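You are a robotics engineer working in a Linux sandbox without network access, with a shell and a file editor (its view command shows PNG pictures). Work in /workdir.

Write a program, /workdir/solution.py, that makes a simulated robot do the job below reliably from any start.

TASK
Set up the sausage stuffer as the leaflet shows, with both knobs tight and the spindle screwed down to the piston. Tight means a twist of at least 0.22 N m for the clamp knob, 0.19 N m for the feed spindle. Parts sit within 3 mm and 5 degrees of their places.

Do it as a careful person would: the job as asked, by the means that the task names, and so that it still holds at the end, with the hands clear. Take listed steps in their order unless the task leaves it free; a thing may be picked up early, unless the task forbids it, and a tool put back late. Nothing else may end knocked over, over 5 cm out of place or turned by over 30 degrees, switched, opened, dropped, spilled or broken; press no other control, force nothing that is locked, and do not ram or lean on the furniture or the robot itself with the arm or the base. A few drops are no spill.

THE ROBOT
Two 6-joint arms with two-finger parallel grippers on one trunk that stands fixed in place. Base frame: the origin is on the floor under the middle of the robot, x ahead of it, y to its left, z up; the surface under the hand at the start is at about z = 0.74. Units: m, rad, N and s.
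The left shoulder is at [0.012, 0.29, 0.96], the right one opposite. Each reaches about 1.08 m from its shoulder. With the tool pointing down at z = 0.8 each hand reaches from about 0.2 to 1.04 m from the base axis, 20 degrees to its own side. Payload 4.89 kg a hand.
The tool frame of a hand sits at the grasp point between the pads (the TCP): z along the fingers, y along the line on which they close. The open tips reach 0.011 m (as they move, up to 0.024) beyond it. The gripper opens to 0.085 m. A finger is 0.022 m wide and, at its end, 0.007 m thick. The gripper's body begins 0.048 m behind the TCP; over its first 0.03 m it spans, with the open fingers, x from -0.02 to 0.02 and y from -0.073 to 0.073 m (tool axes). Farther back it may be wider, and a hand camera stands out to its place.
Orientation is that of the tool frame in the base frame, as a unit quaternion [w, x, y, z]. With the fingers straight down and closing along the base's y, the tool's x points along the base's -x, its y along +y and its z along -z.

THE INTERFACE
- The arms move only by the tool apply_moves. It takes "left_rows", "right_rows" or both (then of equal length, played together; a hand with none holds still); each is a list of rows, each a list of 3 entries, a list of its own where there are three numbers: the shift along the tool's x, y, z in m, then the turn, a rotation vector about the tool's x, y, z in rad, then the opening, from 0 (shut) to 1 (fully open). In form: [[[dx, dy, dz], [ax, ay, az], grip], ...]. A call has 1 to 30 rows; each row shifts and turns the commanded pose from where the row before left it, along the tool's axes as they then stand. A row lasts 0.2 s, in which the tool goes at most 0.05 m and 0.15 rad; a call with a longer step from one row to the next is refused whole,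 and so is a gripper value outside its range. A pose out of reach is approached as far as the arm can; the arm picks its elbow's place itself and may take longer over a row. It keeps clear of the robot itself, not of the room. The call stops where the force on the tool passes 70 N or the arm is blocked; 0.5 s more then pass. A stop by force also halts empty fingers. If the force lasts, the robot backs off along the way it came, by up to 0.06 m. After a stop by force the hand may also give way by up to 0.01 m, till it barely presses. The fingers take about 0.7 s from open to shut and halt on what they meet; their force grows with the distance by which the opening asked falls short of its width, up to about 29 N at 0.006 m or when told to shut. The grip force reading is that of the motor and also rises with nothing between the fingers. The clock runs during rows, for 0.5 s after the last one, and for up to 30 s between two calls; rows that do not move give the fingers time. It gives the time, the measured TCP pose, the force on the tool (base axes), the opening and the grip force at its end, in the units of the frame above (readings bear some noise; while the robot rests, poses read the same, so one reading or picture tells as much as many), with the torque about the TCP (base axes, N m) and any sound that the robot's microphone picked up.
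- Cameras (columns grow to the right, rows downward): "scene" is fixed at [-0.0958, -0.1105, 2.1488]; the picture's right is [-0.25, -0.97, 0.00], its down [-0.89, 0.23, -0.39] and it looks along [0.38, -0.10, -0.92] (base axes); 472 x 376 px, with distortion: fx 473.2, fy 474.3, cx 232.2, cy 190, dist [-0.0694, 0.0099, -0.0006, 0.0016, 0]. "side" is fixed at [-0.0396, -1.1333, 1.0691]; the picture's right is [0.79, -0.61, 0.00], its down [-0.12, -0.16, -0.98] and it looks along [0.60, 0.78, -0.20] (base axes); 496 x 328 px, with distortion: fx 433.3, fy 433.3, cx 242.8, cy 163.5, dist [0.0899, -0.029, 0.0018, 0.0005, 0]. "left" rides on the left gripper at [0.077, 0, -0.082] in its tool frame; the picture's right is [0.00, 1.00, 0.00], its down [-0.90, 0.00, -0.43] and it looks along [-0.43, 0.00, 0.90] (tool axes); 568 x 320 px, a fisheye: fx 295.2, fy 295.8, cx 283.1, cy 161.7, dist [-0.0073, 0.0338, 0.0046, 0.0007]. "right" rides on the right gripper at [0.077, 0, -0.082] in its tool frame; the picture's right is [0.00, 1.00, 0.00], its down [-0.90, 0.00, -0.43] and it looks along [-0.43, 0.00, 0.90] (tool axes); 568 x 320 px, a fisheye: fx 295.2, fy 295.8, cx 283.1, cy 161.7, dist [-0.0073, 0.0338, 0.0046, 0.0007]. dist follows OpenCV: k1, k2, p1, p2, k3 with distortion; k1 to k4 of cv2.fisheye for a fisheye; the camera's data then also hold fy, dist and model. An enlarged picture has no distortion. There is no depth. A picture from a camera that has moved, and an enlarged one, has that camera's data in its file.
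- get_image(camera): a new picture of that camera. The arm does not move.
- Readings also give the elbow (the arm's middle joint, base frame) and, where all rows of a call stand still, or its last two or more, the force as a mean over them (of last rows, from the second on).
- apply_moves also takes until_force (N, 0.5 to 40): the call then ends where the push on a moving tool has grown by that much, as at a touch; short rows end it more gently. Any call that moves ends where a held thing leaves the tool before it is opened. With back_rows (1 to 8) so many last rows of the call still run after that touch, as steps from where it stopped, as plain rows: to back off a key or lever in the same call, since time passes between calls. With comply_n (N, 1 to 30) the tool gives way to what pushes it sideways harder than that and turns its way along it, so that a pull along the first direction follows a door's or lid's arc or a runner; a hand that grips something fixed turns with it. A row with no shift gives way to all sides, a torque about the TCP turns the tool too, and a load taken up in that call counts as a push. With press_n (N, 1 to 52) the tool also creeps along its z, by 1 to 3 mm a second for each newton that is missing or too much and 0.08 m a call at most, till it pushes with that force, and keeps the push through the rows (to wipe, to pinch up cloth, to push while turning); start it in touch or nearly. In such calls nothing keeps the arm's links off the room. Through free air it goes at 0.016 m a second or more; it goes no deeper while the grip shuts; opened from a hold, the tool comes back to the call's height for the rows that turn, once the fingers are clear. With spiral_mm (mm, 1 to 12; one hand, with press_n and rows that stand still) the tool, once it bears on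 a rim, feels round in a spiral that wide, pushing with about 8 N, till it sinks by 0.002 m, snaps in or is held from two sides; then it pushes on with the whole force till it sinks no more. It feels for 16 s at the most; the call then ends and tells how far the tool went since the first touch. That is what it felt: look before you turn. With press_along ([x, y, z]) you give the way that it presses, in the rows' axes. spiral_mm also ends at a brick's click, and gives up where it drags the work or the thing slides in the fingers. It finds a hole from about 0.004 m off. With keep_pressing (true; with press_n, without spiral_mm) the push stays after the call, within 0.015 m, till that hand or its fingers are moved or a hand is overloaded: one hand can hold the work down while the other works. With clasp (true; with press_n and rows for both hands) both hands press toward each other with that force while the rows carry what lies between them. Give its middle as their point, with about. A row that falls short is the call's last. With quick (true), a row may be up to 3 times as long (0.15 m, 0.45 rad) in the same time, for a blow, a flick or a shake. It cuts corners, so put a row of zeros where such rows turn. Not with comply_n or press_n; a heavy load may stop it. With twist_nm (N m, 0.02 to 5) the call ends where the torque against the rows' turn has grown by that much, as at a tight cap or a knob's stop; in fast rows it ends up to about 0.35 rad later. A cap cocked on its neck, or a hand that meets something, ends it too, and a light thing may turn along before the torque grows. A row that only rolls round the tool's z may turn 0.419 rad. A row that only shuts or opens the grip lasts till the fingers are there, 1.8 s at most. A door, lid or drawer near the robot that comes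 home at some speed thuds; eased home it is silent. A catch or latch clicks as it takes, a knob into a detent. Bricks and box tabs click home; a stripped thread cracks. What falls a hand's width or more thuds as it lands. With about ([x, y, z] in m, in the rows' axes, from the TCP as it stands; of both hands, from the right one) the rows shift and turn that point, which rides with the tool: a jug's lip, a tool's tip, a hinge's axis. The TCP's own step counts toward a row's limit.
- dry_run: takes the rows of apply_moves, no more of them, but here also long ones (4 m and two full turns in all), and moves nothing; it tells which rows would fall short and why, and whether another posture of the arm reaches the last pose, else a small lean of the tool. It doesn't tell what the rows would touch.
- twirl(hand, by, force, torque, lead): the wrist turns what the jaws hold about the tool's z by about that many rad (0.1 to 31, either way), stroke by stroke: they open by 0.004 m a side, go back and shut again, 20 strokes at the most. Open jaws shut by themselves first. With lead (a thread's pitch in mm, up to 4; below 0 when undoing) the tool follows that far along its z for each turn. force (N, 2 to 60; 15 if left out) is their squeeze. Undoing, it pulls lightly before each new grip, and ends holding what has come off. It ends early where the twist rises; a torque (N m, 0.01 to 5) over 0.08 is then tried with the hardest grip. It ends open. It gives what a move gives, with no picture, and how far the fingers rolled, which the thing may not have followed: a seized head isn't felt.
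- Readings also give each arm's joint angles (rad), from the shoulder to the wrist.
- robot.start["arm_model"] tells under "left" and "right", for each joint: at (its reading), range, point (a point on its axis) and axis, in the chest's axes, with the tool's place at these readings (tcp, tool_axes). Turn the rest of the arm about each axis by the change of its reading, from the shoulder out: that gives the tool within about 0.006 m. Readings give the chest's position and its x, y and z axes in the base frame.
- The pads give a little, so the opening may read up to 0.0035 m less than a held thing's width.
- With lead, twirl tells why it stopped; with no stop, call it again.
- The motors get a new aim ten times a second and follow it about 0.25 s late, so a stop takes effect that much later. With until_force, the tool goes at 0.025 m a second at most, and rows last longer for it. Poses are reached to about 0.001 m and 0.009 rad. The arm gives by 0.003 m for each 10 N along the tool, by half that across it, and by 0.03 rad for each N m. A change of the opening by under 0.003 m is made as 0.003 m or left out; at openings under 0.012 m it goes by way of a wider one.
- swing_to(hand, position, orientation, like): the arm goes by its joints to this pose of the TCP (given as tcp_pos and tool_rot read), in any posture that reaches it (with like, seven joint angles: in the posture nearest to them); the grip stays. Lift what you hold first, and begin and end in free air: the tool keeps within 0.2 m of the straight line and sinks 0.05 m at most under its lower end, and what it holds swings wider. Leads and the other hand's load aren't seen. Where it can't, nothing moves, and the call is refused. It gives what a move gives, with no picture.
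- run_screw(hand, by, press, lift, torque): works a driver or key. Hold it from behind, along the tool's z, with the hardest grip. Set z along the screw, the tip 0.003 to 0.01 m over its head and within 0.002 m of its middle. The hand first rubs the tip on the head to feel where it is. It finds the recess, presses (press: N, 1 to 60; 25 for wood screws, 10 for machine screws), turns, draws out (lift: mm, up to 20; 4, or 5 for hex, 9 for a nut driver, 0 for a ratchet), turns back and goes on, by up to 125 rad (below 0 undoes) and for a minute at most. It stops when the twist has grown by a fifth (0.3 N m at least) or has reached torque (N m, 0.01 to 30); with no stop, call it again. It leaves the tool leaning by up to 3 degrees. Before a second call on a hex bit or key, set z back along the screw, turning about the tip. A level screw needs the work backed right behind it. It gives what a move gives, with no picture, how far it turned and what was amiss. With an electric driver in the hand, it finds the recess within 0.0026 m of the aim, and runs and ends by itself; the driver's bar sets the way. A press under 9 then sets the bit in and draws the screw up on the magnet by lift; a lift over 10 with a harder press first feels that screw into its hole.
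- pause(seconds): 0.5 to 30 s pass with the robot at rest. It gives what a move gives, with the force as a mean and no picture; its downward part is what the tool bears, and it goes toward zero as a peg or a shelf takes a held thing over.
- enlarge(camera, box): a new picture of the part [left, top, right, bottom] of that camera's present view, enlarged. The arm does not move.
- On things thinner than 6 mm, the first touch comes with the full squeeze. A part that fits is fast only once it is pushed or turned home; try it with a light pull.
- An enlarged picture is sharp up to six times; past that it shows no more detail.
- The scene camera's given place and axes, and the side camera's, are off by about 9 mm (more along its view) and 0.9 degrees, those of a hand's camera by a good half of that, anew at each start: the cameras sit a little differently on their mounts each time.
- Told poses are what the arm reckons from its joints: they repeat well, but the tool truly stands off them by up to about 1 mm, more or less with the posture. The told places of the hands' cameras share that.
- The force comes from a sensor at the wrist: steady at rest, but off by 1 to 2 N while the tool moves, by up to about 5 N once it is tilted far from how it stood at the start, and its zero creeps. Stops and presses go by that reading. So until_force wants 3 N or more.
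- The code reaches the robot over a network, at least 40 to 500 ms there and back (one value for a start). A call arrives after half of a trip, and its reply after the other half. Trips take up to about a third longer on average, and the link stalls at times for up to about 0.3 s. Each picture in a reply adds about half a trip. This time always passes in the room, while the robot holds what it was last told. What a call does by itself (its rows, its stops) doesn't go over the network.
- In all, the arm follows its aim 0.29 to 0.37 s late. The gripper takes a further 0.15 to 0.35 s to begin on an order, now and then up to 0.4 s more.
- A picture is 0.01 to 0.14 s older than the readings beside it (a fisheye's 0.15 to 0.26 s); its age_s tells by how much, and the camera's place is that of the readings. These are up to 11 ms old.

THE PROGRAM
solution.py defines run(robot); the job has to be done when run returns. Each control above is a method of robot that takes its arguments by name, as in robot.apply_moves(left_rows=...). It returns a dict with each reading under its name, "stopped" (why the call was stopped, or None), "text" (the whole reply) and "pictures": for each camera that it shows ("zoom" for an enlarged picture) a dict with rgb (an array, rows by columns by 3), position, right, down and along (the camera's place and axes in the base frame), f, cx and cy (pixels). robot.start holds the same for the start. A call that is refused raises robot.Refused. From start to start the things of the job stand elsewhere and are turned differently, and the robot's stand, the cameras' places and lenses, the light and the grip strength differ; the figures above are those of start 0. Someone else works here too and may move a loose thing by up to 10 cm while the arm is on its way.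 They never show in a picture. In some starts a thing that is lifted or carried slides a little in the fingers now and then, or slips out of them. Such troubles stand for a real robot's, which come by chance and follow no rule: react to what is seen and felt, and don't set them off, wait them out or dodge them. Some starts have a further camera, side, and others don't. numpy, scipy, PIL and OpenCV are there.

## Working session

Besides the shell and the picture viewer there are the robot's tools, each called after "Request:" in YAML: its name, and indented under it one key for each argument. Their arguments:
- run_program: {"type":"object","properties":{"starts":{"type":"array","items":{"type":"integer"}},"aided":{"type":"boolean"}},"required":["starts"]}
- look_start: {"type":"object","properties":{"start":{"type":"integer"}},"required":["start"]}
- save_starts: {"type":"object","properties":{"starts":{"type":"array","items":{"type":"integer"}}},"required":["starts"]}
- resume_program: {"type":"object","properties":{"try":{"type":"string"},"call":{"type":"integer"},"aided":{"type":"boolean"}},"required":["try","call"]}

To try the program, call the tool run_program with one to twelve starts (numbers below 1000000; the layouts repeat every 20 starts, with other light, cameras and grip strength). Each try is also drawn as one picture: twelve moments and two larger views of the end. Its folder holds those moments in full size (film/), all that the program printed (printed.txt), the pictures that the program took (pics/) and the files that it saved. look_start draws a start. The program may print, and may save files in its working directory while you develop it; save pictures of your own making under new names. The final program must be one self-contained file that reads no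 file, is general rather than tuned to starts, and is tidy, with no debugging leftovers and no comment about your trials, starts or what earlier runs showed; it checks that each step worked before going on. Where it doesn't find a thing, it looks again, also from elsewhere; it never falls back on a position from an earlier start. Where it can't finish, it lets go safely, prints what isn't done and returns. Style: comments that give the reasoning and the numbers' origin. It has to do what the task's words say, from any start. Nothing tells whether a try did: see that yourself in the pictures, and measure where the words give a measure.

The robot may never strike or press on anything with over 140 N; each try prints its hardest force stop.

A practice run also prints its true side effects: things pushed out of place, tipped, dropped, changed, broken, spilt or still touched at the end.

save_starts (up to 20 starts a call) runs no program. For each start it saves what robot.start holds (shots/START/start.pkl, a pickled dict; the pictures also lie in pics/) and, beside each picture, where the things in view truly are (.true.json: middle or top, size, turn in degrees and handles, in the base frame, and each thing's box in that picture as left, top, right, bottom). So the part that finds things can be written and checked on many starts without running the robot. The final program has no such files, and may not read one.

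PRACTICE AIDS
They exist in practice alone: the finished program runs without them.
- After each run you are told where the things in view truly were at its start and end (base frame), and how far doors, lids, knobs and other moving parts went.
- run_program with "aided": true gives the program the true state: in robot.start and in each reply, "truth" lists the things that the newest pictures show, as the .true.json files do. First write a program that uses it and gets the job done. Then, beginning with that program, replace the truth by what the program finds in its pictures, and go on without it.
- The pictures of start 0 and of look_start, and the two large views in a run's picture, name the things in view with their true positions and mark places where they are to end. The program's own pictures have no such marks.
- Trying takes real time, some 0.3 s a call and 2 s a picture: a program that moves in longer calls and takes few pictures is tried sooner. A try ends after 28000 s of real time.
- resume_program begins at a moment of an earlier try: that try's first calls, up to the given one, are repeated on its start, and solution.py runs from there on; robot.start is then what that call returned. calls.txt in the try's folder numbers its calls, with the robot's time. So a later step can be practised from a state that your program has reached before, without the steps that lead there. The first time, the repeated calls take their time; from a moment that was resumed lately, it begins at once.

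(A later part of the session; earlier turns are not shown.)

```bash
cd /workdir && cat src/c_cam.py src/d_fit.py src/e_find.py
```

```text
# ----------------------------------------------------------------------------
# Pictures
# ----------------------------------------------------------------------------

def camera_pose(picture):
    return frame_from(picture["position"], picture["along"], picture["right"])


def lens_pixels(picture, rays):
    """Pixels of rays (camera axes) in a plain picture, through its lens's distortion."""
    x, y, z = np.asarray(rays, float).T
    k = picture["dist"]
    if picture["model"] == "fisheye":
        r = np.maximum(np.hypot(x, y), 1e-9)
        a = np.arctan2(r, z)
        scale = a * (1 + k[0] * a ** 2 + k[1] * a ** 4 + k[2] * a ** 6 + k[3] * a ** 8) / r
        u, v = x * scale, y * scale
    else:
        x, y = x / z, y / z
        r2 = x * x + y * y
        scale = 1 + k[0] * r2 + k[1] * r2 ** 2 + k[4] * r2 ** 3
        u = x * scale + 2 * k[2] * x * y + k[3] * (r2 + 2 * x * x)
        v = y * scale + k[2] * (r2 + 2 * y * y) + 2 * k[3] * x * y
    return np.column_stack([picture["f"] * u + picture["cx"], picture["fy"] * v + picture["cy"]])


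# Colours are taken relative to the table's, which undoes each camera's cast. The blue-grey table then reads
# (1, 1, 1) times its shading, and log(red / blue) is 0 on it and 0.18 on anything white, black or steel.

def warmth(r, g, b):
    return np.log((r + 0.05) / (b + 0.05))


def ramp(value, low, high):
    return np.clip((value - low) / (high - low), 0, 1)


# For each look, the quantities that are higher inside a piece than around it, scaled to about grey levels.
# Any one of them may show the edge: black plastic, for one, shines as bright as the table in glancing light.
CONTRAST = {
    "red": lambda r, g, b: [140 * (r - g)],
    "white": lambda r, g, b: [140 * g, 300 * (r - b)],
    "bright": lambda r, g, b: [140 * g],
    "dark": lambda r, g, b: [-140 * g],
    "black": lambda r, g, b: [-50 * (r + g + b), 25 * ramp(warmth(r, g, b), 0, 0.2)],
    "steel": lambda r, g, b: [45 * ramp(warmth(r, g, b), -0.02, 0.18)],
    "thread": lambda r, g, b: [60 * ramp(b, 0.35, 0.75), -45 * ramp(warmth(r, g, b), 0.3, 0.7)],
    "brass": lambda r, g, b: [140 * (g - b)],
    "bore": lambda r, g, b: [140 * (b - g)],
    "hole": lambda r, g, b: [140 * (0.5 * g - r)],
    "blue": lambda r, g, b: [140 * (b - r)],
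}


class View:
    """An enlarged (pinhole) picture. `fix` leads from the camera's told pose to its true one."""

    def __init__(self, picture, told=None, fix=np.eye(4), hiders=(), table_colour=(1.0, 1.0, 1.0)):
        self.rgb = cv2.GaussianBlur(picture["rgb"].astype(np.float32), (0, 0), 0.8) / np.float32(table_colour)
        self.f, self.centre = picture["f"], np.array([picture["cx"], picture["cy"]])
        self.size = np.array(self.rgb.shape[1::-1])
        self.told, self.fix = camera_pose(picture) if told is None else told, fix
        self.hiders = list(hiders)

    @property
    def T(self):
        return self.told @ self.fix

    def pixels(self, rays):
        return self.f * rays[:, :2] / np.maximum(rays[:, 2:], 1e-3) + self.centre

    def project(self, points):
        return self.pixels(apply(inv(self.T), points))

    def holds(self, pixels, margin=0):
        return ((pixels >= margin) & (pixels <= self.size - 1 - margin)).all(-1)

    def footprint(self, z):
        """Where the picture's corners lie on a level plane, up to 0.55 m from under the camera."""
        corners = np.array([[u, v] for u in (0, self.size[0]) for v in (0, self.size[1])])
        rays = np.column_stack([(corners - self.centre) / self.f, np.ones(4)]) @ self.T[:3, :3].T
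        return self.T[:2, 3] + np.clip(rays[:, :2] * (self.T[2, 3] - z) / np.maximum(-rays[:, 2:], 0.05), -0.55, 0.55)

    def colours(self, pixels):
        x, y = np.moveaxis(np.atleast_3d(pixels).astype(np.float32), -1, 0)
        return cv2.remap(self.rgb, x, y, cv2.INTER_LINEAR, borderMode=cv2.BORDER_REPLICATE)

    def open_pixels(self):
        """False where the hiders (the camera's own fingers) are in the way, with 15 px to spare."""
        u, v = np.meshgrid(*(np.linspace(0, n - 1, n // 8) for n in self.size))
        rays = np.column_stack([(np.column_stack([u.ravel(), v.ravel()]) - self.centre) / self.f, np.ones(u.size)])
        free = in_sight(self.T[:3, 3], apply(self.T, rays), self.hiders)
        free = cv2.erode(free.reshape(u.shape).astype(np.uint8), np.ones((5, 5), np.uint8))
        return cv2.resize(free, tuple(self.size), interpolation=cv2.INTER_NEAREST)

    def outline(self, shape, T, spacing=5.0):
        """Visible outline points of a shape at T: in its own axes, their outward normals, their solids' numbers."""
        to_camera = inv(self.T) @ T
        points, normals, owners = [np.zeros((0, 3))], [np.zeros((0, 2))], [np.zeros(0, int)]
        for number, solid in enumerate(shape):
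            rays = apply(to_camera, solid.corners)
            if solid.look is None or rays[:, 2].min() < 0.02:
                continue
            flat = self.pixels(rays)
            loop = cv2.convexHull(flat.astype(np.float32), returnPoints=False).ravel()
            sides = flat[np.roll(loop, -1)] - flat[loop]
            lengths = np.linalg.norm(sides, axis=1)
            ends = np.cumsum(lengths)
            count = int(np.clip(ends[-1] / spacing, 16, 400))
            along = (np.arange(count) + 0.5) * ends[-1] / count
            k = np.searchsorted(ends, along)
            back = ((ends[k] - along) / lengths[k])[:, None]
            points.append(solid.corners[loop[k]] * back + solid.corners[np.roll(loop, -1)[k]] * (1 - back))
            normals.append(unit(sides[k][:, ::-1] * (1, -1)))
            owners.append(np.full(count, number))
        points, normals, owners = np.vstack(points), np.vstack(normals), np.concatenate(owners)
        seen = self.holds(self.pixels(apply(to_camera, points)), 3)
        points, normals, owners = points[seen], normals[seen], owners[seen]

        # A point is left out behind any solid, and in front of one that looks the same.
        eye = inv(to_camera)[:3, 3]
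        seen = in_sight(self.T[:3, 3], apply(T, points), self.hiders)
        looks = np.array([str(solid.look) for solid in shape])[owners]
        limit = 1 - 0.7 * MM / np.linalg.norm(points - eye, axis=1)
        for number, solid in enumerate(shape):
            entry = solid.entry(eye, points)
            seen &= (owners == number) | ((entry > limit) & ((looks != solid.look) | np.isinf(entry)))
        return points[seen], normals[seen], owners[seen]

    def edges(self, shape, T, reach):
        """Looks up to `reach` m to both sides of the outline for each piece's kind of edge.

        Returns the outline's points, normals and owners, the edge's offset along the normal (px) and its strength.
        """
        points, normals, owners = self.outline(shape, T)
        if len(points) == 0:
            return points, normals, owners, np.zeros(0), np.zeros(0)
        rays = apply(inv(self.T) @ T, points)
        reach = max(2.5, reach * self.f / np.median(rays[:, 2]))
        steps = np.arange(-math.ceil(reach) - 2, math.ceil(reach) + 3)
        across = self.pixels(rays)[:, None] + steps[:, None] * normals[:, None]
        tangents = normals[:, None, ::-1] * (1, -1)
        colours = sum(self.colours(across + k * tangents) for k in (-1.5, 0, 1.5)) / 3
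        fall, steps = np.zeros((len(points), len(steps) - 2)), steps[1:-1]
        for number in np.unique(owners):
            profiles = np.array(CONTRAST[shape[number].look](*np.moveaxis(colours[owners == number], -1, 0)))
            fall[owners == number] = (profiles[..., :-2] - profiles[..., 2:]).max(0)
        peaks = (fall[:, 1:-1] >= fall[:, :-2]) & (fall[:, 1:-1] >= fall[:, 2:])
        merit = np.sqrt(np.maximum(fall[:, 1:-1], 0)) * peaks * np.exp(-0.5 * (steps[1:-1] / reach) ** 2)
        rows, best = np.arange(len(points)), merit.argmax(1) + 1
        before, top, after = (fall[rows, best + k] for k in (-1, 0, 1))
        offsets = steps[best] + np.clip(0.5 * (after - before) / np.maximum(2 * top - before - after, 1e-6), -0.5, 0.5)
        return points, normals, owners, offsets, np.where(merit.max(1) > 0, top, 0.0)


def twist(values):
    return pose(values[:3]) @ turn(values[3:])


def fit(shape, T, views, freedom, reach, camera_freedom=None):
    """Moves a shape from T until its outline lies on the pictures' edges.

    `freedom` is the spread allowed along and about the shape's own axes. With `camera_freedom`, the views' common
    camera correction is fitted too. Returns the pose and the share of the outline that found its edge.
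    """
    first, first_fix = T, views[0].fix
    spread = np.r_[freedom, camera_freedom] if camera_freedom is not None else np.array(freedom, float)
    for stage in np.r_[reach * 0.72 ** np.arange(max(0, math.log(0.8 * MM / reach, 0.72))), [0.8 * MM] * 3]:
        rows, offsets, weights, scales = [], [], [], []
        for view in views:
            points, normals, _, offset, strength = view.edges(shape, T, stage)
            to_camera = inv(view.T) @ T
            rays = apply(to_camera, points)
            slope = view.f / rays[:, 2:] * np.column_stack([normals, -(normals * rays[:, :2]).sum(1) / rays[:, 2]])
            own = slope @ to_camera[:3, :3]
            rows.append(np.hstack([own, np.cross(points, own), -slope, -np.cross(rays, slope)])[:, :len(spread)])
            offsets.append(offset)
            weights.append(np.clip((strength - 4) / 12, 0, 1))
            scales.append(np.maximum(0.7, 0.35 * stage * view.f / rays[:, 2]))
        J, offset, weight, scale = np.vstack(rows), *map(np.concatenate, (offsets, weights, scales))
        if weight.sum() < 10:
            return T, 0.0
        drift = np.concatenate([np.r_[D[:3, 3], rotvec(D)] for D in (inv(first) @ T, inv(first_fix) @ views[0].fix)])
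        step = np.zeros(len(spread))
        for _ in range(4):
            # Neighbouring points err together, so each counts as good to only three times the robust scale.
            w = weight / (1 + ((offset - J @ step) / scale) ** 2) / (3 * scale) ** 2
            step = np.linalg.solve(J.T @ (J * w[:, None]) + np.diag(spread ** -2.0),
                                   J.T @ (w * offset) - drift[:len(spread)] / spread ** 2)
        T = T @ twist(step[:6])
        if camera_freedom is not None:
            fix = views[0].fix @ twist(step[6:])
            for view in views:
                view.fix = fix
    return T, float(np.mean((weight > 0.3) & (np.abs(offset - J @ step) < 2 * scale)))


# ----------------------------------------------------------------------------
# Finding things: colour templates on a top view give candidates, and the
# outline fit confirms and refines them.
# ----------------------------------------------------------------------------

TABLE_Z = 0.74          # from the task's description


def lying(height, dip):
    """Rest pose of a long part whose z points along +x and down by `dip`, with its own x level."""
    return frame_from((0, 0, height), (math.cos(dip), 0, -math.sin(dip)), EY)


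FLAT = (0.01, 0.01, 0.003, 0.003, 0.003, 0.2)       # stands flat on the table
ROUND = (0.01, 0.01, 0.003, 0.003, 0.003, 1e-4)     # the same, with no turn to be seen
LOOSE = (0.008, 0.008, 0.008, 0.15, 0.15, 0.2)      # may lean on the drying board

# How a thing rests; the height of its outline (m); the turn after which its template repeats (degrees); the colour
# of its surroundings; and its freedom in the fit.
Search = namedtuple("Search", "rest height period around freedom")
SEARCH = {
    "frame": Search(np.eye(4), 0.015, 180, "not red", FLAT),
    "barrel": Search(np.eye(4), 0.100, 0, "not red", ROUND),
    "bridge": Search(np.eye(4), 0.010, 180, "not red", FLAT),
    "piston": Search(np.eye(4), 0.012, 0, "ground", ROUND),
    "horn": Search(lying(0.020, 5 * DEG), 0.016, 360, "ground", LOOSE),
    "spindle": Search(lying(0.007, -6 * DEG), 0.014, 360, "ground", LOOSE),
    "knob": Search(np.eye(4), 0.014, 0, "ground", FLAT),
    "fallen knob": Search(np.eye(4), 0.016, 0, "not knob", LOOSE),
    "board": Search(np.eye(4), 0.006, 180, "not blue", FLAT),
}

# Plainer shapes for some templates. Of the frame only the plate's border counts, since what stands on it shows
# elsewhere from every viewpoint; of the barrel only the meat, which also colours the inner wall; of a knob only its
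# head; and one that may lie any way up is just a spot of black and brass.
TEMPLATES = {"frame": [box((-99, 99), (-84, 74), (0, 15), "red"), lathe([(60, 0), (60, 16)])],
             "barrel": [lathe([(43, 0), (43, 99)]), disc(40, 100, "red")],
             "knob": SHAPES["knob"][:1],
             "fallen knob": [lathe([(17, 0), (17, 1)]), disc(9, 2, "knob")]}


def colour_maps(rgb):
    """How well each pixel (0 to 1) agrees with each look."""
    r, g, b = np.moveaxis(rgb, -1, 0)
    warm = warmth(r, g, b)
    red = ramp(np.log((r + 0.05) / (g + 0.05)), 0.25, 0.5)
    brass = ramp(np.log((g + 0.05) / (b + 0.05)), 0.4, 0.7)
    blue = ramp(-warm, 0.15, 0.3)
    ground = 1 - ramp(warm, 0.06, 0.12)
    neutral = (1 - ground) * (1 - red) * (1 - brass)
    black = neutral * (1 - ramp(g, 0.8, 1.2))
    knob = np.maximum(black, brass * (1 - ramp(r - g, 0.6, 0.9)))
    return {"red": red, "not red": 1 - red, "blue": blue, "not blue": 1 - blue, "brass": brass,
            "ground": ground, "table": ground * (1 - blue), "steel": neutral, "bright": 1 - red,
            "white": neutral * ramp(g, 0.7, 1.0), "black": black, "knob": knob, "not knob": 1 - knob}


class TopView:
    """The colour maps of some pictures on a level plane, `cell` m to the pixel; rows run along y, columns along x."""

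    def __init__(self, views, z, cell):
        spots = np.vstack([view.footprint(z) for view in views])
        self.corner, self.cell = spots.min(0), cell
        x, y = np.meshgrid(*(np.arange(low, high, cell) for low, high in zip(spots.min(0), spots.max(0))))
        sums, count = {}, np.zeros(x.shape, np.float32)
        for view in views:
            pixels = view.project(np.column_stack([x.ravel(), y.ravel(), np.full(x.size, z)])).reshape(*x.shape, 2)
            known = cv2.remap(view.open_pixels(), *np.moveaxis(pixels.astype(np.float32), -1, 0), cv2.INTER_NEAREST)
            count += known
            for look, values in colour_maps(view.colours(pixels)).items():
                sums[look] = sums.get(look, 0) + values * known
        # What no picture shows counts neither for nor against a match.
        self.maps = {look: np.where(count > 0, total / np.maximum(count, 1), np.float32(0.45)) for look, total in sums.items()}

    def template(self, shape, T, around):
        """Masks by look for a shape seen from above; with `around`, also one for a band 6 to 14 mm outside it."""
        size = 2 * int(max(np.linalg.norm(apply(T, solid.corners)[:, :2], axis=1).max() for solid in shape) / self.cell) + 19
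        fine = self.cell / 3
        labels = np.zeros((3 * size, 3 * size), np.uint8)
        looks = [None] + sorted({solid.look for solid in shape if solid.look in self.maps})
        for solid in sorted(shape, key=lambda s: apply(T, s.corners)[:, 2].max()):
            flat = np.int32(np.round(apply(T, solid.corners)[:, :2] / fine) + 3 * size // 2)
            cv2.fillConvexPoly(labels, cv2.convexHull(flat), 1 + (looks.index(solid.look) if solid.look in looks else 0))
        masks = [(look, labels == 1 + k) for k, look in enumerate(looks) if look]
        if around:
            away = cv2.distanceTransform(np.uint8(labels == 0), cv2.DIST_L2, 3) * fine
            masks.append((around, (away > 0.006) & (away < 0.014)))
        # Cells on a mask's border count little, since the shape's tilt and the viewpoint shift it.
        masks = [(look, cv2.resize(np.float32(mask), (size, size), interpolation=cv2.INTER_AREA) ** 4) for look, mask in masks]
        return [(look, mask / mask.sum()) for look, mask in masks]

    def matches(self, shape, rest, yaws, around, count):
        """The best few (score, x and y, yaw), at least 3 cm apart. The mask that agrees least gives the score."""
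        scores = [np.min([cv2.filter2D(self.maps[look], -1, mask, borderType=cv2.BORDER_CONSTANT)
                          for look, mask in self.template(shape, turn(EZ * yaw) @ rest, around)], axis=0) for yaw in yaws]
        best, which, found = np.max(scores, axis=0), np.argmax(scores, axis=0), []
        for _ in range(count):
            row, column = np.unravel_index(best.argmax(), best.shape)
            found.append((best[row, column], self.corner + self.cell * np.array([column, row]), yaws[which[row, column]]))
            cv2.circle(best, (int(column), int(row)), int(0.03 / self.cell), 0, -1)
        return found


def variants(name, T):
    """Poses that look alike in a template, and so all have to be tried in the fit."""
    if name in ("frame", "board"):
        return [T, T @ turn(EZ * math.pi)]
    if name == "knob":
        return [T @ turn(EZ * a * DEG) for a in (0, 15, 30)]
    if name == "fallen knob":
        # Upright, on its collar's rim and its head's edge, on a flat, or upside down; the head stays where it is.
        found = [T]
        for tilt, yaws in ((0, (0, 15, 30)), (49, range(0, 360, 30)), (90, range(0, 360, 30)), (180, (0, 15, 30))):
            rest = turn(EY * tilt * DEG) @ turn(EZ * 22.5 * DEG) @ shift(z=-KNOB_HEAD * MM)
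            height = TABLE_Z - min(apply(rest, solid.corners)[:, 2].min() for solid in SHAPES["knob"])
            found += [upright((*apply(T, KNOB_HEAD * MM * EZ)[:2], height), yaw * DEG) @ rest for yaw in yaws]
        return found
    if name == "horn":
        return [T @ turn(EZ * a * DEG) for a in (0, -20, 20, 45)]
    if name == "spindle":
        return [T @ turn(EZ * a * DEG) for a in (-12, 12)]
    return [T]


def best_fit(shape, guesses, views, freedom, reach):
    """The fit that explains most: the length of outline that lies on edges, less the length that does not."""
    def support(T, share):
        return (2 * share - 1) * sum(len(view.outline(shape, T)[0]) for view in views) if share > 0.5 else share - 0.5

    return max((fit(shape, T, views, freedom, reach) for T in guesses), key=lambda result: support(*result))


def find(name, shape, view):
    """All (quality, pose) of things of this name in the picture, the best first."""
    rest, height, period, around, freedom = SEARCH[name]
    top = TopView([view], TABLE_Z + height, 0.004 if name in ("frame", "board") else 0.002)
    yaws = np.arange(0, max(period, 1), 10) * DEG
    found = []
    for score, spot, yaw in top.matches(TEMPLATES.get(name, shape), rest, yaws, around, 4 if "knob" in name else 2):
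        if score > 0.5:
            T, share = best_fit(shape, variants(name, upright((*spot, TABLE_Z), yaw) @ rest), [view], freedom, 0.007)
            found.append((score * share, T))
    return sorted((item for item in found if item[0] > 0.3), key=lambda item: -item[0])


def find_leaflet(views):
    """(quality, pose) of the leaflet, by its lower edge: 0.42 m of white with table before it and beside it."""
    edge = [box((3, 11), (-205, 205), (0, 1), "steel"), box((-26, -6), (-210, 210), (0, 1), "ground"),
            *(box((-10, 4), (side * 222, side * 240), (0, 1), "table") for side in (-1, 1))]
    score, spot, yaw = TopView(views, TABLE_Z, 0.004).matches(edge, np.eye(4), np.arange(-45, 46, 2.5) * DEG, None, 1)[0]
    return score, upright((*spot, TABLE_Z), yaw)
```

```bash
cd /workdir && cat src/f_scene.py src/g_job.py
```

```text
# ----------------------------------------------------------------------------
# The things on the table, and the hands among them
# ----------------------------------------------------------------------------

# The tool's pose in the part's axes, the part's width there, and how much less this grasp is liked (in mm of room).
Grasp = namedtuple("Grasp", "local width penalty")
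FINGER_ROOM = 0.020     # the fingers come down this much wider than the part
WRIST = 0.242           # from the TCP back to the wrist's middle, by the arm's model


def cloud(shape, step):
    """Points on and just under the surface of a shape, about `step` m apart."""
    points = []
    for solid in shape:
        low, high = solid.corners.min(0), solid.corners.max(0)
        lines = [np.linspace(a, b, int((b - a) / step) + 2) for a, b in zip(low, high)]
        grid = np.stack(np.meshgrid(*lines), -1).reshape(-1, 3)
        depth = solid.distance(grid)
        points += [solid.corners[::1 + len(solid.corners) // 40], grid[(depth < 1e-6) & (depth > -step / 2)]]
    return np.vstack(points)


@functools.lru_cache(None)
def hand_shape(gap_mm):
    """The gripper's solids, of which the camera is the last, and points on them."""
    solids = [box(*sides) for sides in hand_boxes(gap_mm * MM)]
    return solids, np.vstack([cloud([solid], solid.radius / 3.5) for solid in solids])


class Thing:
    def __init__(self, kind, T=None):
        self.kind, self.shape, self.T = kind, SHAPES[kind], T
        self.points = cloud(self.shape, 0.012)
        self.centre = (self.points.min(0) + self.points.max(0)) / 2
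        self.radius = np.linalg.norm(self.points - self.centre, axis=1).max()
        self.fallen = False     # it has slipped from the fingers or been pushed by them, and may lie any way

    @property
    def middle(self):
        return apply(self.T, self.centre)

    @property
    def search_name(self):
        return "fallen knob" if self.fallen and self.kind == "knob" else self.kind

    @property
    def freedom(self):
        return LOOSE if self.fallen else SEARCH[self.kind].freedom

    def fit(self, views, reach):
        shape = SPINDLE_FROM_ABOVE if self.kind == "spindle" and self.T[2, 2] > 0.8 else self.shape
        guesses = variants(self.search_name, self.T) if self.kind == "knob" else [self.T]
        T, share = best_fit(shape, guesses, views, self.freedom, reach)
        return moved(T, EZ * max(0, TABLE_Z - apply(T, self.points)[:, 2].min())), share     # nothing is below the table

    def clearance(self, points, cap):
        """The least distance of the points from the thing, or `cap` if that is less."""
        points = apply(inv(self.T), points[np.linalg.norm(points - self.middle, axis=1) < self.radius + cap])
        for solid in self.shape:
            near = points[np.linalg.norm(points - solid.middle, axis=1) < solid.radius + cap]
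            cap = min(cap, solid.distance(near).min(initial=cap))
        return cap


class Hand(Arm):
    """An arm with its camera and what it holds. `things` are all things of the job."""

    def __init__(self, robot, side, things):
        super().__init__(robot, side)
        self.things = things
        self.lens = robot.start["pictures"][side]
        self.mount = inv(self.T) @ camera_pose(self.lens)
        self.fix, self.table_colour = np.eye(4), np.ones(3)
        self.held, self.hold, self.width = None, None, 0.0     # the thing in the fingers, its pose in the tool's axes

    @property
    def grasp(self):
        return Grasp(inv(self.hold), self.width, 0.0)

    def play(self, rows, **options):
        """Runs rows, and makes sure that the load is still there and that only a wanted touch has stopped them."""
        super().play(rows, **options)
        if self.held and self.gap < 0.5 * self.width:
            thing, self.held, T = self.held, None, self.T @ self.hold
            thing.T, thing.fallen = moved(T, EZ * (TABLE_Z - apply(T, thing.points)[:, 2].min())), True
            raise Failed(f"the {thing.kind} slipped out of the {self.side} hand")
        if self.stopped and not options:
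            raise Failed(f"the {self.side} hand was stopped: {self.stopped}")

    def others(self, ignore=()):
        return [thing for thing in self.things if thing.T is not None and thing is not self.held and thing not in ignore]

    def hiders(self, wanted):
        """What may stand between the camera and the wanted thing."""
        middle = self.position if wanted is self.held else wanted.middle
        shapes = [(HIDING.get(thing.kind, thing.shape), thing.T) for thing in self.others([wanted])
                  if np.linalg.norm(thing.middle - middle) < thing.radius + 0.15]
        return shapes + ([(self.held.shape, self.T @ self.hold)] if self.held not in (None, wanted) else [])

    def picture(self, box):
        return self.robot.enlarge(camera=self.side, box=[int(v) for v in box])["pictures"]["zoom"]

    def view(self, picture):
        # The picture's axes have one digit more than the tool's quaternion. Its told place, though, wanders by 1 mm
        # against the tool's, so the camera is placed from the tool.
        self.T = pose(self.position, (camera_pose(picture) @ inv(self.mount))[:3, :3])
        fingers = hand_shape(round(self.gap / MM))[0][:-1], self.T
        return View(picture, self.T @ self.mount, self.fix, [fingers], self.table_colour)

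    def shoot(self, centre, radius, wanted=None):
        """An enlarged picture that takes in a ball, as far as the lens does."""
        ray = apply(inv(self.T @ self.mount @ self.fix), centre)
        pixels = lens_pixels(self.lens, ray + radius * unit(np.cross(ray, [EX, -EX, EY, -EY])))
        size = np.array(self.lens["rgb"].shape[1::-1])
        view = self.view(self.picture([*np.clip(pixels.min(0), 0, size - 60), *np.clip(pixels.max(0), 60, size)]))
        view.hiders += self.hiders(wanted) if wanted else []
        return view

    def clearance(self, poses, gap, ignore=(), cap=0.03, loaded=False):
        """How near the hand, and its load if `loaded`, comes to the things at these poses."""
        points = hand_shape(round(gap / MM))[1]
        if loaded and self.held:
            points = np.vstack([points, apply(self.hold, self.held.points)])
        points = np.vstack([apply(T, points) for T in poses])
        return min([cap] + [thing.clearance(points, cap) for thing in self.others(ignore)])

    def posture(self, T):
        """Joint angles at T. None if it is out of reach, or leans so far that camera or wrist (60 mm) lack room."""
        q = self.joints.posture(T)
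        if q is not None and T[2, 2] > -0.95:
            wrist = np.vstack([self.joints.forward(q)[1][3:5], apply(T, -WRIST * EZ)])
            room = min([wrist[:, 2].min() - TABLE_Z] + [thing.clearance(wrist, 0.1) for thing in self.others()])
            if room < 0.075 or apply(T, hand_shape(0)[0][-1].corners)[:, 2].min() < TABLE_Z + 0.01:
                return None
        return q

    def above(self, T, height):
        """T raised to a height, or as near to it as the arm reaches."""
        raised = (moved(T, rise * EZ) for rise in np.arange(height - T[2, 3], MM, -0.004))
        return next((P for P in raised if self.joints.posture(P) is not None), T)

    def way_to(self, goal):
        """A path up, across and down, at the lowest height that leaves 20 mm to everything, or failing that 8 mm.

        Nothing on the table overhangs the hand, so the upright legs are clear wherever their lower ends are.
        """
        low, gap = min(self.T[2, 3], goal[2, 3]), max(self.gap, self.grip * MAX_GAP * (not self.held))
        if np.linalg.norm((goal - self.T)[:2, 3]) > 0.05:
            low = max(low, TABLE_Z + 0.14)      # over the barrel, the tallest loose part, wherever it may have been put
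        if max(self.T[2, 2], goal[2, 2]) > -0.85:
            low = max(low, TABLE_Z + 0.22)      # a leaning tool's wrist hangs low, and it too has to clear the frame
        for room, height in itertools.product((0.02, 0.008), np.arange(low, 1.26, 0.02)):
            corners = [self.above(T, height) for T in (self.T, goal)]
            route = self.route(self.T, corners[0], self.q)
            route = route and self.route(*corners, route[1])
            if route:
                distance, angle = gap_between(*corners)
                count = 3 + int((distance + 0.1 * max(angle, abs(route[0]))) / room)
                if self.clearance(between(*corners, route[0], np.linspace(0, 1, count)), gap, loaded=True) > room:
                    poses = self.path([T for T, end in zip(corners, (self.T, goal)) if T is not end] + [goal])
                    if poses and self.confirms(poses):
                        return poses
        return None

    def travel(self, goals):
        """Goes to the first of the goals to which there is a way, and returns it."""
        for goal in goals:
            poses = self.posture(goal) is not None and self.way_to(goal)
            if poses:
                self.play(self.rows_through(poses) + [self.row()] * 2)
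                return goal
        raise Failed(f"the {self.side} hand finds no way to where it has to go")

    def take(self, thing, grasp):
        """Comes down the last 0.04 m by feel, and grips."""
        goal = thing.T @ grasp.local
        self.aim_gap(grasp.width + FINGER_ROOM)
        self.move(goal @ shift(z=-0.04), rest=4)
        self.move(goal, speed=0.005, until_force=6)
        arrived = gap_between(self.T, goal)[0] < 0.003
        if arrived:
            self.set_gap(0)
        if not arrived or abs(self.gap - grasp.width) > min(0.004, 0.45 * grasp.width):
            self.set_gap(grasp.width + FINGER_ROOM)
            self.move(self.T @ shift(z=-0.04), speed=0.02)
            thing.fallen = True
            raise Failed(f"the fingers {'missed' if arrived else 'met something on their way to'} the {thing.kind}")
        self.held, self.hold, self.width = thing, inv(self.T) @ thing.T, grasp.width
        if thing.kind in ("horn", "spindle"):
            # The flat pads turn a round shaft square to the line on which they close.
            axis = self.hold[:3, 2]
            self.hold = turn(swing(axis, axis * (1, 0, 1))) @ self.hold

    def measure_hold(self):
        """Fits the held part in the tool's axes: the pads leave it free only to slide and turn between them."""
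        thing = self.held
        view = self.shoot(apply(self.T @ self.hold, thing.centre), thing.radius + 0.008, thing)
        freedom = np.r_[0.004, 0.002, 0.004, 0.02, 0.1, 0.02]
        if thing.kind in ("horn", "spindle"):
            freedom[3 + np.abs(self.hold[:3, 2]).argmax()] = 0.15
        shape = SPINDLE_FROM_ABOVE if thing.kind == "spindle" and self.hold[2, 2] < -0.8 else thing.shape
        T, share = fit(placed(shape, self.hold), self.T, [view], freedom, 0.004)
        if share > 0.5:
            self.hold = inv(self.T) @ T @ self.hold

    def let_go(self):
        """Opens a little, notes where the part now is, and draws the fingers straight back."""
        self.held.T, self.held = self.T @ self.hold, None
        self.set_gap(self.width + 0.012)
        back = 0.045 if self.path([self.T @ shift(z=-0.05)]) else 0.03
        self.move(self.T @ shift(z=-back), speed=0.02, rest=0)


# ----------------------------------------------------------------------------
# Looking
# ----------------------------------------------------------------------------

# Two halves of a hand camera's picture above the fingers, and the places (x, y) from which each hand overlooks its
# half of the table. At this height the fingertips are 0.18 m above the leaflet, the tallest thing.
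SURVEY_BOXES = ((40, 0, 330, 215), (238, 0, 528, 215))
SURVEY_PLACES = {"right": ((0.72, -0.28), (0.48, -0.28)), "left": ((0.72, 0.26), (0.48, 0.26))}
SURVEY_HEIGHT = 1.2
SURVEY_SHIFTS = ((0, 0), (0.05, 0.08), (-0.05, -0.08))     # each further overview is taken from elsewhere


def table_colour(views):
    """The median colour over the middle of the table, most of which is bare."""
    x, y = np.meshgrid(np.linspace(0.45, 0.95, 50), np.linspace(-0.55, 0.45, 100))
    points = np.column_stack([x.ravel(), y.ravel(), np.full(x.size, TABLE_Z)])
    pixels = [view.project(points) for view in views]
    return np.median(np.vstack([view.colours(p[view.holds(p)][None])[0] for view, p in zip(views, pixels)]), axis=0)


class Workplace:
    def __init__(self, robot):
        self.robot = robot
        self.things = [Thing(kind) for kind in
                       ("frame", "board", "barrel", "bridge", "piston", "horn", "spindle", "knob", "knob", "leaflet")]
        (self.frame, self.board, self.barrel, self.bridge, self.piston, self.horn, self.spindle,
         *self.knobs, self.leaflet) = self.things
        self.parts = self.things[2:-1]
        self.hands = self.left, self.right = [Hand(robot, side, self.things) for side in ("left", "right")]
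        self.fitted = []        # the parts that sit on the frame
        self.space = Thing("work space")
        self.shifts, self.overviews = itertools.cycle(SURVEY_SHIFTS), {}

    def other(self, hand):
        return self.left if hand is self.right else self.right

    def park(self, hand):
        """Out of the other hand's way. The left one stays 0.38 m from the frame, well short of the wall beside it."""
        y = -0.6 if hand is self.right else 0.28 if self.frame.T is None else max(0.28, self.frame.T[1, 3] + 0.38)
        if np.linalg.norm(hand.position - (0.42, y, SURVEY_HEIGHT)) > 0.01:
            hand.travel([tool_down((0.42, y, SURVEY_HEIGHT), math.pi)])

    def overview(self):
        """Pictures of the whole table, in colours relative to the table's."""
        views, aside = [], np.array(next(self.shifts))
        for hand in self.hands:
            if self.frame.T is None:
                hand.move(tool_down((*hand.position[:2], SURVEY_HEIGHT), math.pi), rest=0)
            else:
                self.park(hand)
        for hand in self.hands:
            taken = []
            for place in SURVEY_PLACES[hand.side]:
                hand.move(tool_down((*(place + aside), SURVEY_HEIGHT), math.pi), rest=2)
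                taken += [hand.view(hand.picture(box)) for box in SURVEY_BOXES]
            colour = table_colour(taken)
            hand.table_colour = hand.table_colour * colour
            for view in taken:
                view.rgb /= np.float32(colour)
            self.overviews[hand] = taken
            views += taken
        return views

    def survey(self):
        """Finds everything that is not yet put together."""
        views = self.overview()
        self.leaflet.T = find_leaflet(views)[1]
        for thing in self.things[:-1]:
            if not (self.fitted and thing in [self.frame, *self.fitted]):
                self.recognise(thing, views)
        missing = [thing.kind for thing in self.things if thing.T is None]
        if missing:
            raise Failed(f"not seen: {', '.join(missing)}")
        # Whatever lies between the things is table, too.
        self.table = Solid([(*thing.middle[:2] / MM, z) for thing in self.things for z in (-1000, 2000)])

    def refine_survey(self):
        """Once the cameras are calibrated, all the overview's pictures agree, and together they also show heights."""
        for hand, views in self.overviews.items():
            for view in views:
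                view.fix = hand.fix
        for thing in (self.board, *self.parts):
            T, share = fit(thing.shape, thing.T, sum(self.overviews.values(), []), thing.freedom, 0.012)
            if share > 0.4:
                thing.T = T

    def recognise(self, thing, views):
        """Takes the best match that is not some other part (the spindle's hub, for one, looks like a knob)."""
        rivals = [other for other in self.parts if thing.kind == "knob" and other is not thing and other.T is not None]
        matches = [match for view in views for match in find(thing.search_name, thing.shape, view)]
        for _, T in sorted(matches, key=lambda match: -match[0]):
            if all(other.clearance(apply(T, [thing.centre]), 0.02) > 0.006 for other in rivals):
                thing.T = T
                return True
        return False

    def lookouts(self, hand, thing, distance, rolls=(0, 90, -90)):
        """Poses that aim the tool at a thing: those with the freest view first, and of these the near and upright."""
        outward = unit(np.r_[(thing.middle - hand.joints.points[0])[:2], 0])
        points, hiders = apply(thing.T, thing.points[::3]), hand.hiders(thing)
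        poses = []
        for back, lean in itertools.product((distance, distance + 0.08), np.array([0, 15, -15, 30]) * DEG):
            z = math.sin(lean) * outward - math.cos(lean) * EZ
            poses += [frame_from(thing.middle - back * z, z, -outward) @ turn(EZ * roll * DEG) for roll in rolls]
        poses.sort(key=lambda T: -round(3 * in_sight((T @ hand.mount)[:3, 3], points, hiders).mean()))
        return (T for T in poses if hand.clearance([T], MAX_GAP, loaded=True) > 0.02)

    def calibrate(self, hand):
        """Finds how the hand's camera truly sits, from four pictures of the frame.

        Between the first three only the last joint turns, so the arm's own errors are the same in all of them.
        The fourth, from 0.1 m aside, shows how the camera is turned about that joint's axis.
        """
        self.park(self.other(hand))
        middle = self.frame.T[:3, 3] + 0.02 * EZ
        first = hand.travel(self.lookouts(hand, self.frame, 0.215, rolls=[0]))
        views = []
        for roll in (0, 115, -115):
            hand.move(first @ turn(EZ * roll * DEG), rest=2)
            views.append(hand.shoot(middle, 0.16))
        hand.travel(sorted((hand.T @ shift(y=y) for y in (0.1, -0.1)), key=lambda T: T[0, 3]))
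        views.append(hand.shoot(middle, 0.16))
        T = fit(self.frame.shape, self.frame.T, views[:1], (0.02, 0.02, 0.01, 0.02, 0.02, 0.1), 0.012)[0]
        self.frame.T, share = fit(self.frame.shape, upright((*T[:2, 3], TABLE_Z), yaw_of(T)), views,
                                  (0.02, 0.02, 1e-4, 0.002, 0.002, 0.1), 0.015, camera_freedom=(0.008,) * 3 + (0.012,) * 3)
        if share < 0.5:
            self.search(hand, self.frame)
            raise Failed("the frame is not where it was")
        hand.fix = views[0].fix

    def check(self, hand, thing, reach, earlier=()):
        """Fits a thing in a new picture. Returns all its pictures so far, or none if it is not where it was."""
        view = hand.shoot(thing.middle, thing.radius + 0.025, thing)
        T, share = thing.fit([view], reach)
        if share < 0.5:
            return []
        thing.T = T
        if earlier:
            # Pictures from elsewhere tell the distance better, provided that they show the thing at the same place.
            T, joint_share = thing.fit([view, *earlier], reach)
            if joint_share > max(0.5, share - 0.2):
                thing.T = T
                return [view, *earlier]
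        return [view]

    def locate(self, hand, thing):
        """Fits a thing from 0.16 m above it, after searching for it if it is not where it was."""
        self.park(self.other(hand))
        hand.aim_gap(MAX_GAP)
        for _ in range(3):
            first = hand.travel(self.lookouts(hand, thing, 0.16))
            views = self.check(hand, thing, 0.012)
            if views and thing.freedom is LOOSE:
                # It may lean on something. A quarter turn moves the camera by 0.11 m, which shows its height.
                hand.travel(T for T in self.lookouts(hand, thing, 0.16) if gap_between(T, first)[1] > 60 * DEG)
                views = self.check(hand, thing, 0.008, views)
            if views:
                return views
            self.search(hand, thing)
        raise Failed(f"the {thing.kind} is not clear to see")

    def search(self, hand, thing):
        """Looks for a thing 0.12 m round its last place, and then all over the table."""
        hand.travel(self.lookouts(hand, thing, 0.3))
        if not self.recognise(thing, [hand.shoot(thing.middle, thing.radius + 0.12)]):
            if not self.recognise(thing, self.overview()):
                raise Failed(f"the {thing.kind} is nowhere to be seen")
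            self.park(self.other(hand))
```

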